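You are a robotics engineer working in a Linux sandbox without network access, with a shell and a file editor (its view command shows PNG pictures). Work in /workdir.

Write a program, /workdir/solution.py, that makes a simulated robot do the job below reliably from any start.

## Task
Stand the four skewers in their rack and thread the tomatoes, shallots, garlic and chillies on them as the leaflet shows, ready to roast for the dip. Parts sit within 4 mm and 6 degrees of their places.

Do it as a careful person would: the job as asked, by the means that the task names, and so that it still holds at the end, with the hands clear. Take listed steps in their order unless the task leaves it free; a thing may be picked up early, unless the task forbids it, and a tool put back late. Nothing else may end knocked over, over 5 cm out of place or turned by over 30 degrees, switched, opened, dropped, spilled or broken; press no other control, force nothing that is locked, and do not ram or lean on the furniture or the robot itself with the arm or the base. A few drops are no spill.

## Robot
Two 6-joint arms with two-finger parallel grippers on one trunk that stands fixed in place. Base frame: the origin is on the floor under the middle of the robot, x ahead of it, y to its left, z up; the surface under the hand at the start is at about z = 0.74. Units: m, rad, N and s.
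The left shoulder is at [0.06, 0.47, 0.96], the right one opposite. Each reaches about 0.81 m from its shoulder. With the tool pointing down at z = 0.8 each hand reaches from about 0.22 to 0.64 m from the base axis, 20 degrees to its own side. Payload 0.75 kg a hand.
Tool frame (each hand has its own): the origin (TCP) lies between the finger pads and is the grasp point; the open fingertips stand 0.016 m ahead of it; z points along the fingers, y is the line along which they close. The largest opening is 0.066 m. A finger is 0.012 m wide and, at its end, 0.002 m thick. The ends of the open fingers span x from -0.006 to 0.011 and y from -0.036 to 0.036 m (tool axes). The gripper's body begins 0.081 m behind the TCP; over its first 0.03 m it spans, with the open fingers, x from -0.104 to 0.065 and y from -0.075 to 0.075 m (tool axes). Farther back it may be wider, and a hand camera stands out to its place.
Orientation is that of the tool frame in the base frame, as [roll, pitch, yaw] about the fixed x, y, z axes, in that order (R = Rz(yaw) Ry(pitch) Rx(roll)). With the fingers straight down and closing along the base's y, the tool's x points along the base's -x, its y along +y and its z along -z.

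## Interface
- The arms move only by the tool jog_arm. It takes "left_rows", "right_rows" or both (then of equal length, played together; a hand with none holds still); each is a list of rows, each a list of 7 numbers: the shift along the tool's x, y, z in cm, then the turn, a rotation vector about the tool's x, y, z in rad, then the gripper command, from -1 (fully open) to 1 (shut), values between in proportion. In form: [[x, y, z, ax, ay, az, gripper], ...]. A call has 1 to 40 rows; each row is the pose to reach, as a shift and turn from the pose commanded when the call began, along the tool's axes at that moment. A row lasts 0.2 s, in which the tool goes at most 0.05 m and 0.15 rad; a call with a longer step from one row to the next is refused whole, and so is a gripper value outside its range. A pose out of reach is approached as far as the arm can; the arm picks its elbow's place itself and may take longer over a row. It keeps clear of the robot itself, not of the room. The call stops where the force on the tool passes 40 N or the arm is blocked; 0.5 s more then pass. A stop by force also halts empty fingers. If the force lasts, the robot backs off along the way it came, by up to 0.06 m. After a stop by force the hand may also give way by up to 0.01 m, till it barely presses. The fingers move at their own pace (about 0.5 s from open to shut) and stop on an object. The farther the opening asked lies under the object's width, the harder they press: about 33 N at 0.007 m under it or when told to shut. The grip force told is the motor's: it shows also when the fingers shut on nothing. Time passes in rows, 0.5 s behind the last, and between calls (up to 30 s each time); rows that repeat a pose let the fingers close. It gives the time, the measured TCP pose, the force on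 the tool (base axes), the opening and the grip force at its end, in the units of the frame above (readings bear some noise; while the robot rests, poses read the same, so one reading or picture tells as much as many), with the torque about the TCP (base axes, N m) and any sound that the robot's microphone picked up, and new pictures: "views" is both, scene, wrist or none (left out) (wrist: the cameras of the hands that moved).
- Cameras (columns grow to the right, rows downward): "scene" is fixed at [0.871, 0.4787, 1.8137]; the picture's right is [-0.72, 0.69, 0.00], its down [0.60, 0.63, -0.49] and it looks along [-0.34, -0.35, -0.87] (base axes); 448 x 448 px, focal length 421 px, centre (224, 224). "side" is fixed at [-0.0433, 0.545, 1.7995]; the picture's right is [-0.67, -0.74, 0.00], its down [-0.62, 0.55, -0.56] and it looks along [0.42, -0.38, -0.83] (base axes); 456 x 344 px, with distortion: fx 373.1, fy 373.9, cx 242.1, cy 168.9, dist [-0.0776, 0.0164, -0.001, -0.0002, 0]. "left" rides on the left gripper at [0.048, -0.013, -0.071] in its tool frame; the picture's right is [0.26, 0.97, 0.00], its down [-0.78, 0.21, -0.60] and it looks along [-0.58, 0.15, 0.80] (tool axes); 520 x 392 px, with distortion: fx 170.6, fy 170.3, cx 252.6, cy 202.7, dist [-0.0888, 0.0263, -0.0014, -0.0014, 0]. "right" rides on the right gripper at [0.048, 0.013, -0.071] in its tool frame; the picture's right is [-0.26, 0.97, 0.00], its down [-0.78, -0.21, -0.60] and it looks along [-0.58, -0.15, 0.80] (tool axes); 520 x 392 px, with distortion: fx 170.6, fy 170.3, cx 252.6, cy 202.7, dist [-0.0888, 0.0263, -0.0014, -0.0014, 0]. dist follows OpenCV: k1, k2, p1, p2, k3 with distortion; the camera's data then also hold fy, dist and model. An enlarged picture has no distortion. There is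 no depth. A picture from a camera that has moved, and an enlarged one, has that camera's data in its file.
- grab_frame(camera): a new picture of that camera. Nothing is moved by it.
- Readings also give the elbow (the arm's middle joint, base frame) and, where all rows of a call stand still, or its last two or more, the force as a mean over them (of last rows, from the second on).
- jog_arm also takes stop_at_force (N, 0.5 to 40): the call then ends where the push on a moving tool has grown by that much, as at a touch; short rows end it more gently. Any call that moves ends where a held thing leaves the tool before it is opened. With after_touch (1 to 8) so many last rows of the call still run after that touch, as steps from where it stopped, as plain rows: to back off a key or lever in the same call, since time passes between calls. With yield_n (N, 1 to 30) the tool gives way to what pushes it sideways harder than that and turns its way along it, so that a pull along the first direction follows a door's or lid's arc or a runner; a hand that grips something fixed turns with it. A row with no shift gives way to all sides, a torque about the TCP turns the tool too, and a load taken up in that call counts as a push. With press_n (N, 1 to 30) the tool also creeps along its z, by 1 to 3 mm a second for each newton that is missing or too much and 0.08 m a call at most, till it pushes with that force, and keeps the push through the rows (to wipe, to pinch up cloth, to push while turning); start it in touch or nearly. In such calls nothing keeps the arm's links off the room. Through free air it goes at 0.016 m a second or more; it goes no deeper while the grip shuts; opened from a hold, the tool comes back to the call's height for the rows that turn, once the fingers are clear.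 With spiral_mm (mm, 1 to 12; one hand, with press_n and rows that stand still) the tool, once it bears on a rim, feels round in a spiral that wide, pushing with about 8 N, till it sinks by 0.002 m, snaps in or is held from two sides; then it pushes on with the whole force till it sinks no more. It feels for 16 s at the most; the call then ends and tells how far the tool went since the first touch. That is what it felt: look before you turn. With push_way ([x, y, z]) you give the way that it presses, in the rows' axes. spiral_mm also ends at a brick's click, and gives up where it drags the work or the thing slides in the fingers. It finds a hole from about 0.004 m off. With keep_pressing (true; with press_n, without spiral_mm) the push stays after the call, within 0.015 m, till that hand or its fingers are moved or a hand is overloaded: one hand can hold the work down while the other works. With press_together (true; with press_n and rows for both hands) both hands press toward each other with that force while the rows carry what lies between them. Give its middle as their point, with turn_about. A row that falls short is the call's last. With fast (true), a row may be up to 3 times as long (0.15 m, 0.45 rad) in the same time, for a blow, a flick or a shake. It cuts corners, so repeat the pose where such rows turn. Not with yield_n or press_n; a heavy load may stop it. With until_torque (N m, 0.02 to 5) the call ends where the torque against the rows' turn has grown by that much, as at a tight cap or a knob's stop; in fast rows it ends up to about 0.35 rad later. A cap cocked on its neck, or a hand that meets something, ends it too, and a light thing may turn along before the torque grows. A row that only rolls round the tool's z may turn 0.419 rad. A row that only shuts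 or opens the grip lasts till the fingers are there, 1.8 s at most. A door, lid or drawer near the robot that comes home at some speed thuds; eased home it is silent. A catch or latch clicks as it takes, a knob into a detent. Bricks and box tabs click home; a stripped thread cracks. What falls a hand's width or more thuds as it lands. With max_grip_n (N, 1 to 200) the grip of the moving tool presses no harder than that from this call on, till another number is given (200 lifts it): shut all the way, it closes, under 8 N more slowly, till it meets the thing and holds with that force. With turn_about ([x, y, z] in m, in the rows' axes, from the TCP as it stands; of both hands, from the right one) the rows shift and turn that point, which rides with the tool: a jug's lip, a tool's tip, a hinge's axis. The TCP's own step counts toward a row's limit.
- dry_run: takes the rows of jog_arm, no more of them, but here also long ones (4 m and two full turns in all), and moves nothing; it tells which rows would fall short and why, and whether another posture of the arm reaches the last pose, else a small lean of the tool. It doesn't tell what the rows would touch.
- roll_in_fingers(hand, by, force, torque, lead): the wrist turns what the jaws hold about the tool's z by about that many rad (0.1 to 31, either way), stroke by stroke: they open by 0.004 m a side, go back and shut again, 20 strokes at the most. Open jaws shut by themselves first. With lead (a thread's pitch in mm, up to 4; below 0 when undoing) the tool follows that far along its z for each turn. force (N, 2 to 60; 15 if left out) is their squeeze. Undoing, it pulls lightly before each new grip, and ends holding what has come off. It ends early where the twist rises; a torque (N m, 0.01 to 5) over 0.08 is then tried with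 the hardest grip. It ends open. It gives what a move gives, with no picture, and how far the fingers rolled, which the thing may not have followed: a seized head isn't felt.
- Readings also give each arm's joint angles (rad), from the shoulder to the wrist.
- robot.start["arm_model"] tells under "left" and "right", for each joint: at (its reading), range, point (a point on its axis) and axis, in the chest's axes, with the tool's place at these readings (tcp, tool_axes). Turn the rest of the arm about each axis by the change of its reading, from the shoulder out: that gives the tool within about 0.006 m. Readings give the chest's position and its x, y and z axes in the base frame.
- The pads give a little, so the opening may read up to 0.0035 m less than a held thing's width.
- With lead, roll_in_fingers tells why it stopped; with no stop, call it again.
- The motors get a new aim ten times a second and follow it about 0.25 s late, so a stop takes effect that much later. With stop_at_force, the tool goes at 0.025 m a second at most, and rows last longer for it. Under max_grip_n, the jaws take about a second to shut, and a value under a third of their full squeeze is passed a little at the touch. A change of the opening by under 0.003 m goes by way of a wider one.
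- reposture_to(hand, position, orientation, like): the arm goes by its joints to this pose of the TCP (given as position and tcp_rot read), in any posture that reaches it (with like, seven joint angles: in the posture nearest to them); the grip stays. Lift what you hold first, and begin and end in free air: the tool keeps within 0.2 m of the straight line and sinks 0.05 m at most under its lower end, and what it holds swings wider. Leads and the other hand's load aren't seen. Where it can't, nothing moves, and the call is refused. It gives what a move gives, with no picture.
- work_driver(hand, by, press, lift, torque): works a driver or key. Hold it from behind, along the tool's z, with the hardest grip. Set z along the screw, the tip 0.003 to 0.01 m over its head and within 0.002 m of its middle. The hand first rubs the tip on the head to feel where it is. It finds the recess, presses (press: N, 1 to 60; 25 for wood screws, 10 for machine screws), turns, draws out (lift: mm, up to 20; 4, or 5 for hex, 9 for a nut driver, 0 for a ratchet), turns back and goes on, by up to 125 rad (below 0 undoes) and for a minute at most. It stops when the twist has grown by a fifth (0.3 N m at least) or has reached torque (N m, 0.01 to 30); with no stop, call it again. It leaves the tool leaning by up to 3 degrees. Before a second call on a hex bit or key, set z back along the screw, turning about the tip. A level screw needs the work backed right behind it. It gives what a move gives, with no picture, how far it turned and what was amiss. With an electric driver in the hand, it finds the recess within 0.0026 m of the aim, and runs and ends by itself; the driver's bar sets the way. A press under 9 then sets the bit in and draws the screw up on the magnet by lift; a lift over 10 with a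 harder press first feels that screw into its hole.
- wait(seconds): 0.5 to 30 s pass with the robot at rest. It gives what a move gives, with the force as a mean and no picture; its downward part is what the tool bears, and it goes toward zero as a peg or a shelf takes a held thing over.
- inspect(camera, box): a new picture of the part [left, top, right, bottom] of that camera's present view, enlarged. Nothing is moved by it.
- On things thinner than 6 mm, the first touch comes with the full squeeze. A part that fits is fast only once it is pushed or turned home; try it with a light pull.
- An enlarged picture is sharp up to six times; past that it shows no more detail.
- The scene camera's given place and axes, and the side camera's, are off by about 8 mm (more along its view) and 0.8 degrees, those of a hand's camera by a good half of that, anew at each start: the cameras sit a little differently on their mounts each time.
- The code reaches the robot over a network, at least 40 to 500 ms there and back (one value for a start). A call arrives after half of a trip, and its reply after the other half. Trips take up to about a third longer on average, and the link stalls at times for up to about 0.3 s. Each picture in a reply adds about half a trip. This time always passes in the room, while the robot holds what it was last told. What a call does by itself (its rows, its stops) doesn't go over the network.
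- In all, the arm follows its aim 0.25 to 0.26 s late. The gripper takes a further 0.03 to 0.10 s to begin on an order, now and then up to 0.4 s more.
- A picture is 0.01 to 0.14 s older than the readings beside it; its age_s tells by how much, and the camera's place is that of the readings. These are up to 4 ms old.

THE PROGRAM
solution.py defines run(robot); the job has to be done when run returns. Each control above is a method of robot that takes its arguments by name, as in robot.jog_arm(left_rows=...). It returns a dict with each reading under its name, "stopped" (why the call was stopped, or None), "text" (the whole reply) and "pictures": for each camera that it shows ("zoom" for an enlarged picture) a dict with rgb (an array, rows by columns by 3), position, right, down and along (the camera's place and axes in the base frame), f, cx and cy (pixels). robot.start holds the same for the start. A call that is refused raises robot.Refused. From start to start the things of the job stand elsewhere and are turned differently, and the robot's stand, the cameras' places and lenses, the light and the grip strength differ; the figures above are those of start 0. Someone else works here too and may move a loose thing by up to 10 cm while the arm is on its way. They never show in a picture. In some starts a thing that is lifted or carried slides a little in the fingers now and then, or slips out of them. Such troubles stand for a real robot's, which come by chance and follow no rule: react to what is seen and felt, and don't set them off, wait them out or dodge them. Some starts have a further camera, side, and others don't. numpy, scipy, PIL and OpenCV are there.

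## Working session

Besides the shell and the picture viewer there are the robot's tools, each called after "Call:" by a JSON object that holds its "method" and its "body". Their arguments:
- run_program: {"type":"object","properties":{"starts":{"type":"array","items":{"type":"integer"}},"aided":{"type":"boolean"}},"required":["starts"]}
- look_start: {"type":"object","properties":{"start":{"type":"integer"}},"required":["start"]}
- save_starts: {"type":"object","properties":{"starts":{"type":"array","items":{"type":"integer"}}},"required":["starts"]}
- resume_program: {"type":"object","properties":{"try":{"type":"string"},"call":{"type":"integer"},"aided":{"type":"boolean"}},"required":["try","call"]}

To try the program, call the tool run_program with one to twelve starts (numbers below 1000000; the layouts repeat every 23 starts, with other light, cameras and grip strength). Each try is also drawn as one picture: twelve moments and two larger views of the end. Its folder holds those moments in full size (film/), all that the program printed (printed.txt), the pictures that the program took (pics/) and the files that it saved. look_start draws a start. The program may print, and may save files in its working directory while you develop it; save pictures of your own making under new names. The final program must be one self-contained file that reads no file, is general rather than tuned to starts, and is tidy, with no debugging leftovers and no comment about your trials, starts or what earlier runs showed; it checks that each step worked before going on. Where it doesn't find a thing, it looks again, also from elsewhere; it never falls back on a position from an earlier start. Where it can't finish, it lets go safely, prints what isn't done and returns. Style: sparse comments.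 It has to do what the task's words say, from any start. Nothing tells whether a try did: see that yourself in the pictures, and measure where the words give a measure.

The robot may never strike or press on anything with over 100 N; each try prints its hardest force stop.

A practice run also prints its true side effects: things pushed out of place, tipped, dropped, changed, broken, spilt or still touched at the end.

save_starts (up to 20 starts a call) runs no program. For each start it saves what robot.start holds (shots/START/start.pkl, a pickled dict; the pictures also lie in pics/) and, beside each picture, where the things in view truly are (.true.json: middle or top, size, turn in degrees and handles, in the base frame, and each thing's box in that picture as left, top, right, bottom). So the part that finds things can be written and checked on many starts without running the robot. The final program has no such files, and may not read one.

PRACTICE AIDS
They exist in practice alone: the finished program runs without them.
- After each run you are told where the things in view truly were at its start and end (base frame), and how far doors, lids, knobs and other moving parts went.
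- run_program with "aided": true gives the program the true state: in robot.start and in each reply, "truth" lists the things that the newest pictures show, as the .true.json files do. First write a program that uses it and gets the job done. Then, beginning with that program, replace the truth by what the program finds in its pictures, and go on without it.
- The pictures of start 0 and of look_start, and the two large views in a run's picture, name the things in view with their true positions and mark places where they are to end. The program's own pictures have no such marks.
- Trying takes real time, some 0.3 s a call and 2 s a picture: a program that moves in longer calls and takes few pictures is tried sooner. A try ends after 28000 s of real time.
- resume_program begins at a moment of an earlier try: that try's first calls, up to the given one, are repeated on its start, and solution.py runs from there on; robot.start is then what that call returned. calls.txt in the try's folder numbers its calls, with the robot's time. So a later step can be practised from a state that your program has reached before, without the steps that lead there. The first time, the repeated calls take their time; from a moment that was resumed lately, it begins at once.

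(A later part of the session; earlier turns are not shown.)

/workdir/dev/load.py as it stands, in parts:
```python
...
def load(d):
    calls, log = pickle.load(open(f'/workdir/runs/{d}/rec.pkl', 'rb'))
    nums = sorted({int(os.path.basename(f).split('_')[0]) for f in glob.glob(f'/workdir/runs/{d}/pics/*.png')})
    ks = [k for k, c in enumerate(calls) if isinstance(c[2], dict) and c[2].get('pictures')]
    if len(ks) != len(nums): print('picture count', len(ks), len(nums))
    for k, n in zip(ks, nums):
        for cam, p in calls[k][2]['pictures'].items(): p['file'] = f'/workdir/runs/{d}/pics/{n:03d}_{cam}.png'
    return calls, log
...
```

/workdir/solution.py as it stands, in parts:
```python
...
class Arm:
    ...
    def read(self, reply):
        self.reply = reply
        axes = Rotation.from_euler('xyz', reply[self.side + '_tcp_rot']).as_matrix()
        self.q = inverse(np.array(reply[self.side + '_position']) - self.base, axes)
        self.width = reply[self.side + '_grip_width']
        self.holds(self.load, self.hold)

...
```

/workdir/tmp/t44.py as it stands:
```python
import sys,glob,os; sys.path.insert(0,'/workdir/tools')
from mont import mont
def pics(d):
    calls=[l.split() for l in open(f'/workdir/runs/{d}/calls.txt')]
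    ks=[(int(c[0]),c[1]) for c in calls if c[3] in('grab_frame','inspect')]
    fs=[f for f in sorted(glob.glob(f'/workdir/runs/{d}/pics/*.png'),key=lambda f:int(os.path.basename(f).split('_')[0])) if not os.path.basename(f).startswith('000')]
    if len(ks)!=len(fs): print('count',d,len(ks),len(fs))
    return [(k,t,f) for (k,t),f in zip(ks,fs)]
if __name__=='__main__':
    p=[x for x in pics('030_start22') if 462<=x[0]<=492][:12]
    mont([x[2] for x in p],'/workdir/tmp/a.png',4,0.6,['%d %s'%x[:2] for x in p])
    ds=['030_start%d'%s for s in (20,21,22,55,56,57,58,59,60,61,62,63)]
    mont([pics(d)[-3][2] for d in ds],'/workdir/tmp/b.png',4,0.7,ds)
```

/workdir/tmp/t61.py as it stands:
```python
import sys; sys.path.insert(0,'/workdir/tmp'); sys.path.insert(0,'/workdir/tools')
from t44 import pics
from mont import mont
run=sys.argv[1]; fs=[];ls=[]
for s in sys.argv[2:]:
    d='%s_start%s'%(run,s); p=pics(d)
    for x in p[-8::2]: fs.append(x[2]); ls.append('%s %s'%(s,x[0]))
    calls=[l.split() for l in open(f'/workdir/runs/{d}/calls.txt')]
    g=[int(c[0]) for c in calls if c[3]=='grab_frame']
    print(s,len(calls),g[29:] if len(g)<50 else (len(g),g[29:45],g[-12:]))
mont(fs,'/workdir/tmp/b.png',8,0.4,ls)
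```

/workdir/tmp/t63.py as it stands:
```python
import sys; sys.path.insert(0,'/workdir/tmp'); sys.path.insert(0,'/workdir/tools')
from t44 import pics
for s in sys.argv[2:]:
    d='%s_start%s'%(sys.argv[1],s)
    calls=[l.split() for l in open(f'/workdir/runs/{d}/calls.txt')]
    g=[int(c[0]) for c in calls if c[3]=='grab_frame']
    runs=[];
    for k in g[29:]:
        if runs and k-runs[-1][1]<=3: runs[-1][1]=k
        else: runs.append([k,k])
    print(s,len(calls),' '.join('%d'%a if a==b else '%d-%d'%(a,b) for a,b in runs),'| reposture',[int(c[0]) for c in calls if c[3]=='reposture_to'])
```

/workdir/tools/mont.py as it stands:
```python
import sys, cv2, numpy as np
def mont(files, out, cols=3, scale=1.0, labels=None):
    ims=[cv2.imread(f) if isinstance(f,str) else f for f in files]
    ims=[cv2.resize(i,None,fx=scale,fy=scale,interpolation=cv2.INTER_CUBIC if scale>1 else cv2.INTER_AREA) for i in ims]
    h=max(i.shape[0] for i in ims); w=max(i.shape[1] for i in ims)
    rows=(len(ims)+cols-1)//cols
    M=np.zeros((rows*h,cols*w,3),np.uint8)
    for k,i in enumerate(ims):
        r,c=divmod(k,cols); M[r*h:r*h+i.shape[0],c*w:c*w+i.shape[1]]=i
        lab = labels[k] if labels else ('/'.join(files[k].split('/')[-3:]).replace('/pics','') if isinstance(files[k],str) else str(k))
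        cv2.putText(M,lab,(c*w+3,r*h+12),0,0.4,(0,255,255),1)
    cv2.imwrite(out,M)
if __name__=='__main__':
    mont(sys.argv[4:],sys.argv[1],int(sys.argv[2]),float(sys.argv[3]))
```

```bash
cd /workdir; python tmp/t61.py 038 118 119 120 121 103 106 108 109 110 112 113 114; python tmp/t63.py 038 118 119 120 121 103 106 108 109 110 112 113 114 | sed 's/.*|//' | sort | uniq -c; python - <<'E'
import sys,json; sys.path.insert(0,'/workdir/tmp'); sys.path.insert(0,'/workdir/tools')
from t44 import pics
from mont import mont
p=[x for x in pics('038_start118') if 400<=x[0]<=680]
pos=lambda x: json.load(open(x[2][:-4]+'.json'))['position']
q=[x for x in p if pos(x)[2]>0.88]
print(len(p),len(q)); q=q[-80:]
mont([x[2] for x in q],'/workdir/tmp/a.png',10,0.33,['%d %s'%(x[0],' '.join('%.2f'%v for v in pos(x)[:2])) for x in q])
E
```

```text
118 960 [72, 82, 84, 95, 121, 145, 174]
119 829 [79, 83, 93, 95, 107, 131, 156, 181]
120 805 [89, 99, 101, 114, 141, 167, 191, 248]
121 925 [123, 133, 135, 147, 172, 200, 226]
103 800 [82, 107, 135, 161]
106 878 [76, 97, 107, 109, 120, 145, 170, 194]
108 885 [105, 115, 117, 129, 154, 179, 205, 300]
109 783 [73, 83, 85, 97, 122, 147, 173]
110 1074 [126, 137, 139, 150, 177, 201, 228]
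112 841 [73, 83, 85, 100, 125, 153, 182, 203]
113 867 [91, 101, 103, 115, 140, 167, 193, 250]
114 806 [90, 101, 103, 115, 142, 168, 192]
      1  reposture [1, 2, 863]
     11  reposture [1, 2]
115 108
```

View /workdir/tmp/b.png

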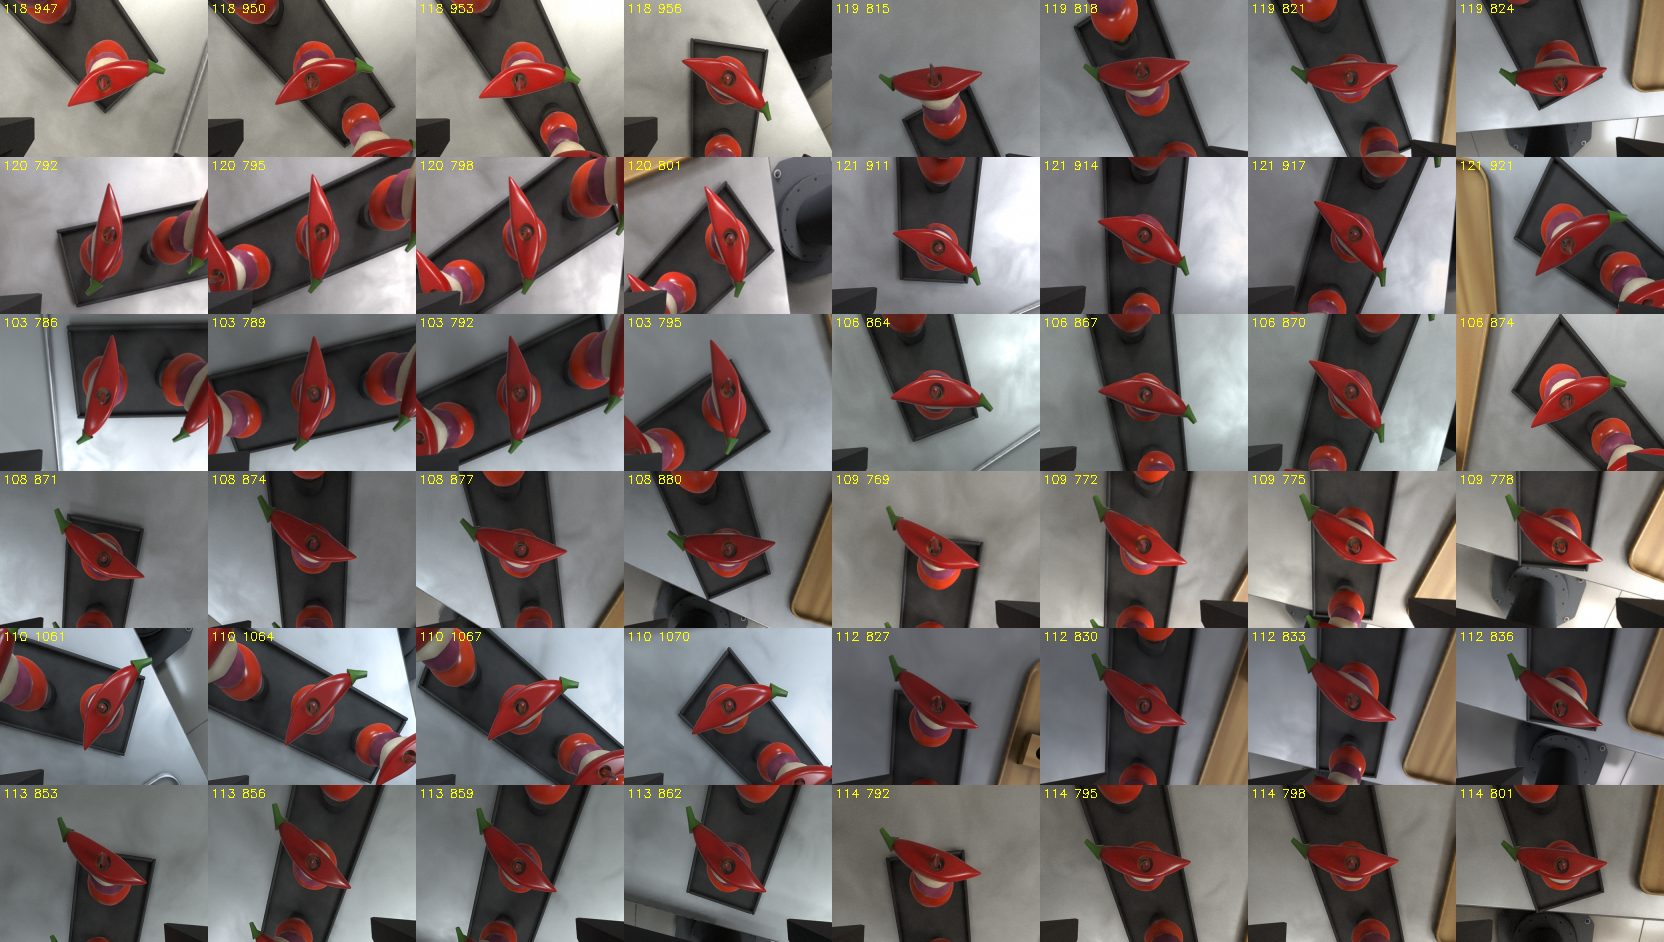

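View /workdir/tmp/a.png

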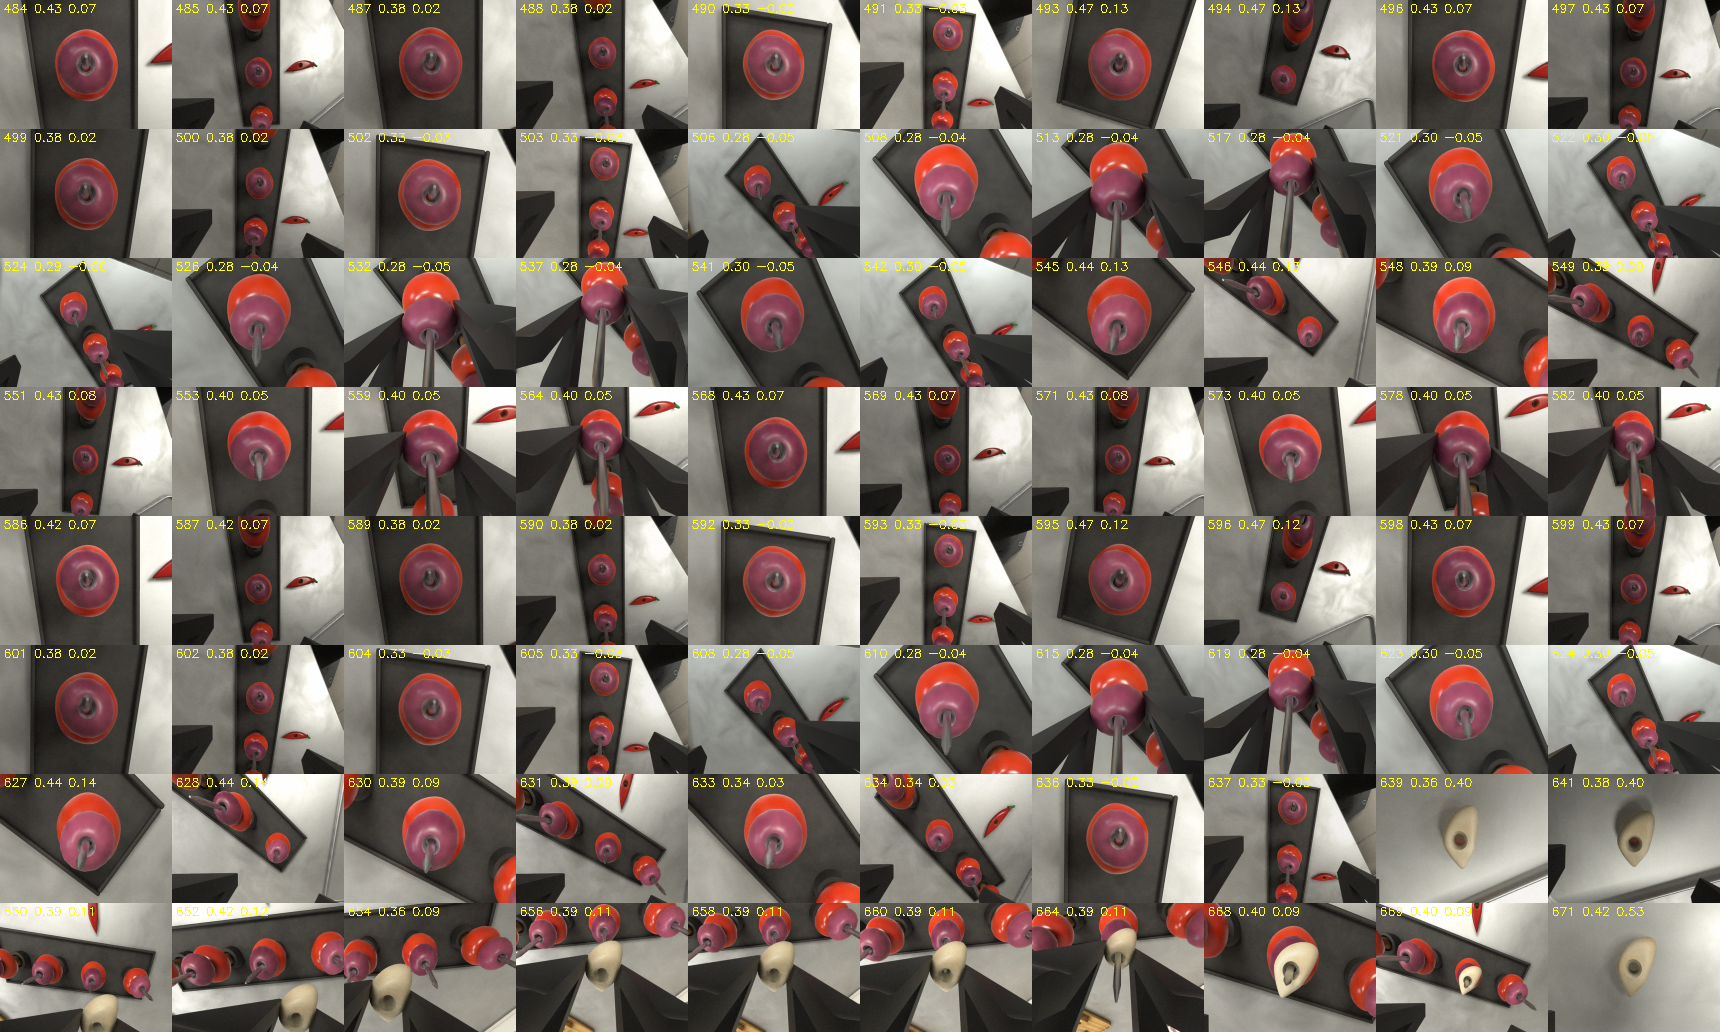

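```bash
cd /workdir && python tmp/t63.py 038 118 119 120 121 103 106 108 109 110 112 113 114 | grep 863; sed -n 855,866p runs/038_start110/calls.txt; python - <<'E'
import sys,json; sys.path.insert(0,'/workdir/tmp'); sys.path.insert(0,'/workdir/tools')
from t44 import pics
from mont import mont
pos=lambda x: json.load(open(x[2][:-4]+'.json'))['position']
q=[x for x in pics('038_start110') if 790<=x[0]<=1000]
print(len(q)); q=q[:70]
mont([x[2] for x in q],'/workdir/tmp/a.png',10,0.33,['%d %s'%(x[0],' '.join('%.2f'%v for v in pos(x))) for x in q])
E
```

```text
110 1074 126 137-139 150 177 201 228 | reposture [1, 2, 863]
855 1581.9 s jog_arm
856 1582.2 s inspect
857 1582.7 s inspect
858 1592.9 s jog_arm
859 1593.2 s inspect
860 1598.5 s jog_arm
861 1598.9 s inspect
862 1600.6 s jog_arm
863 1602.2 s reposture_to
864 1603.7 s jog_arm
865 1604.9 s jog_arm
866 1609.0 s jog_arm
73
```

View /workdir/tmp/a.png

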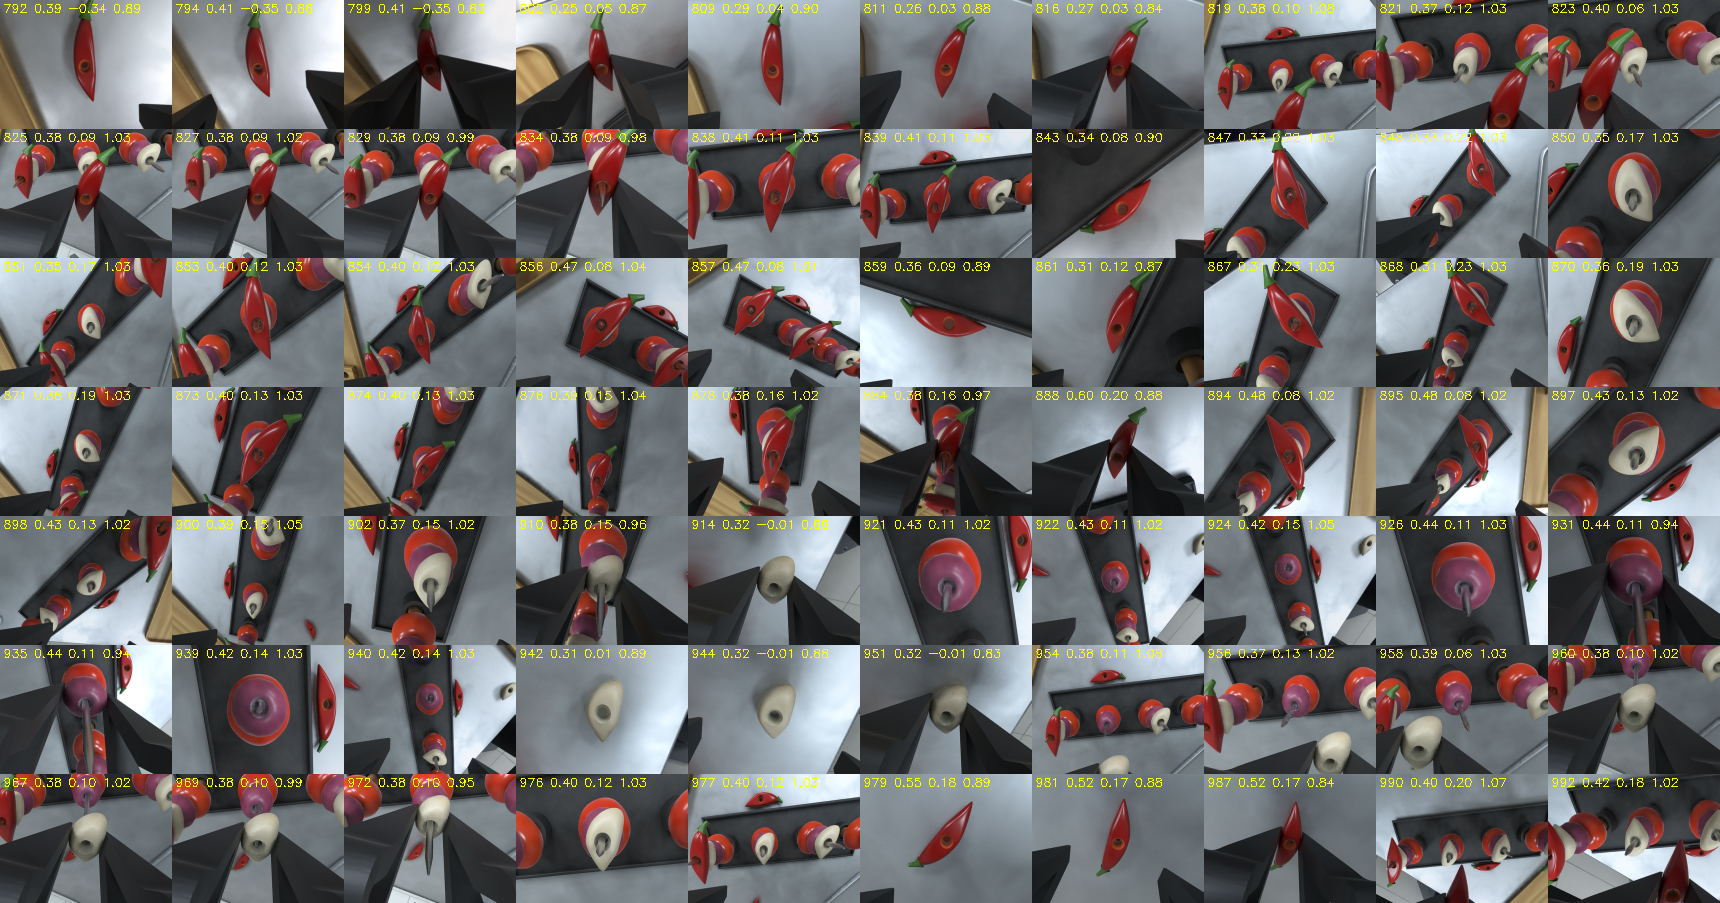

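```bash
cd /workdir && cmp solution.py tmp/final_038.py && echo same && wc -l solution.py && python -c "import ast;ast.parse(open('solution.py').read());print('ok')" && grep -nE "open\(|truth|pickle|imwrite|\.save\(" solution.py | head; grep -n "#" solution.py | head -60
```

```text
same
2448 solution.py
ok
88:# Arm kinematics, from the shoulder.
115:# Joint friction and sag, in rad at a typical load.
273:            # The shoulder and the elbow stick the most, so they are used last.
340:# Colour tests: each takes redness, yellowness and lightness, and gives 0 to 1.
374:# A finger's two convex pieces in the tool frame, with y from its pad.
692:# Sizes of the fixtures, and the angle from the rack's length at which the leaflet shows the tips.
727:# An arm's errors: joint offsets, shift of its base, shift and turn of its camera.
1034:# Obstacles are sets of beads: x, y, z, radius.
1040:# The kitchen counter beside the table, from its top corner; that corner as reckoned from the tray.
1190:# Efforts at which the hand would touch something, and at which a grip is not worth trying.
1607:# Tool poses of the tour over the table: x, y, z, azimuth, tilt, lean.
1619:# What a load was taken up for; limit is the most effort at which it still goes straight to its socket.
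1650:    # Moving about
1679:    # Taking stock
1794:    # Measuring
1980:    # Handling
2090:            # The lower finger slides out from under it while the upper one draws its top over.
2409:            # Postures in which something went wrong are shunned until the job has got further.
```

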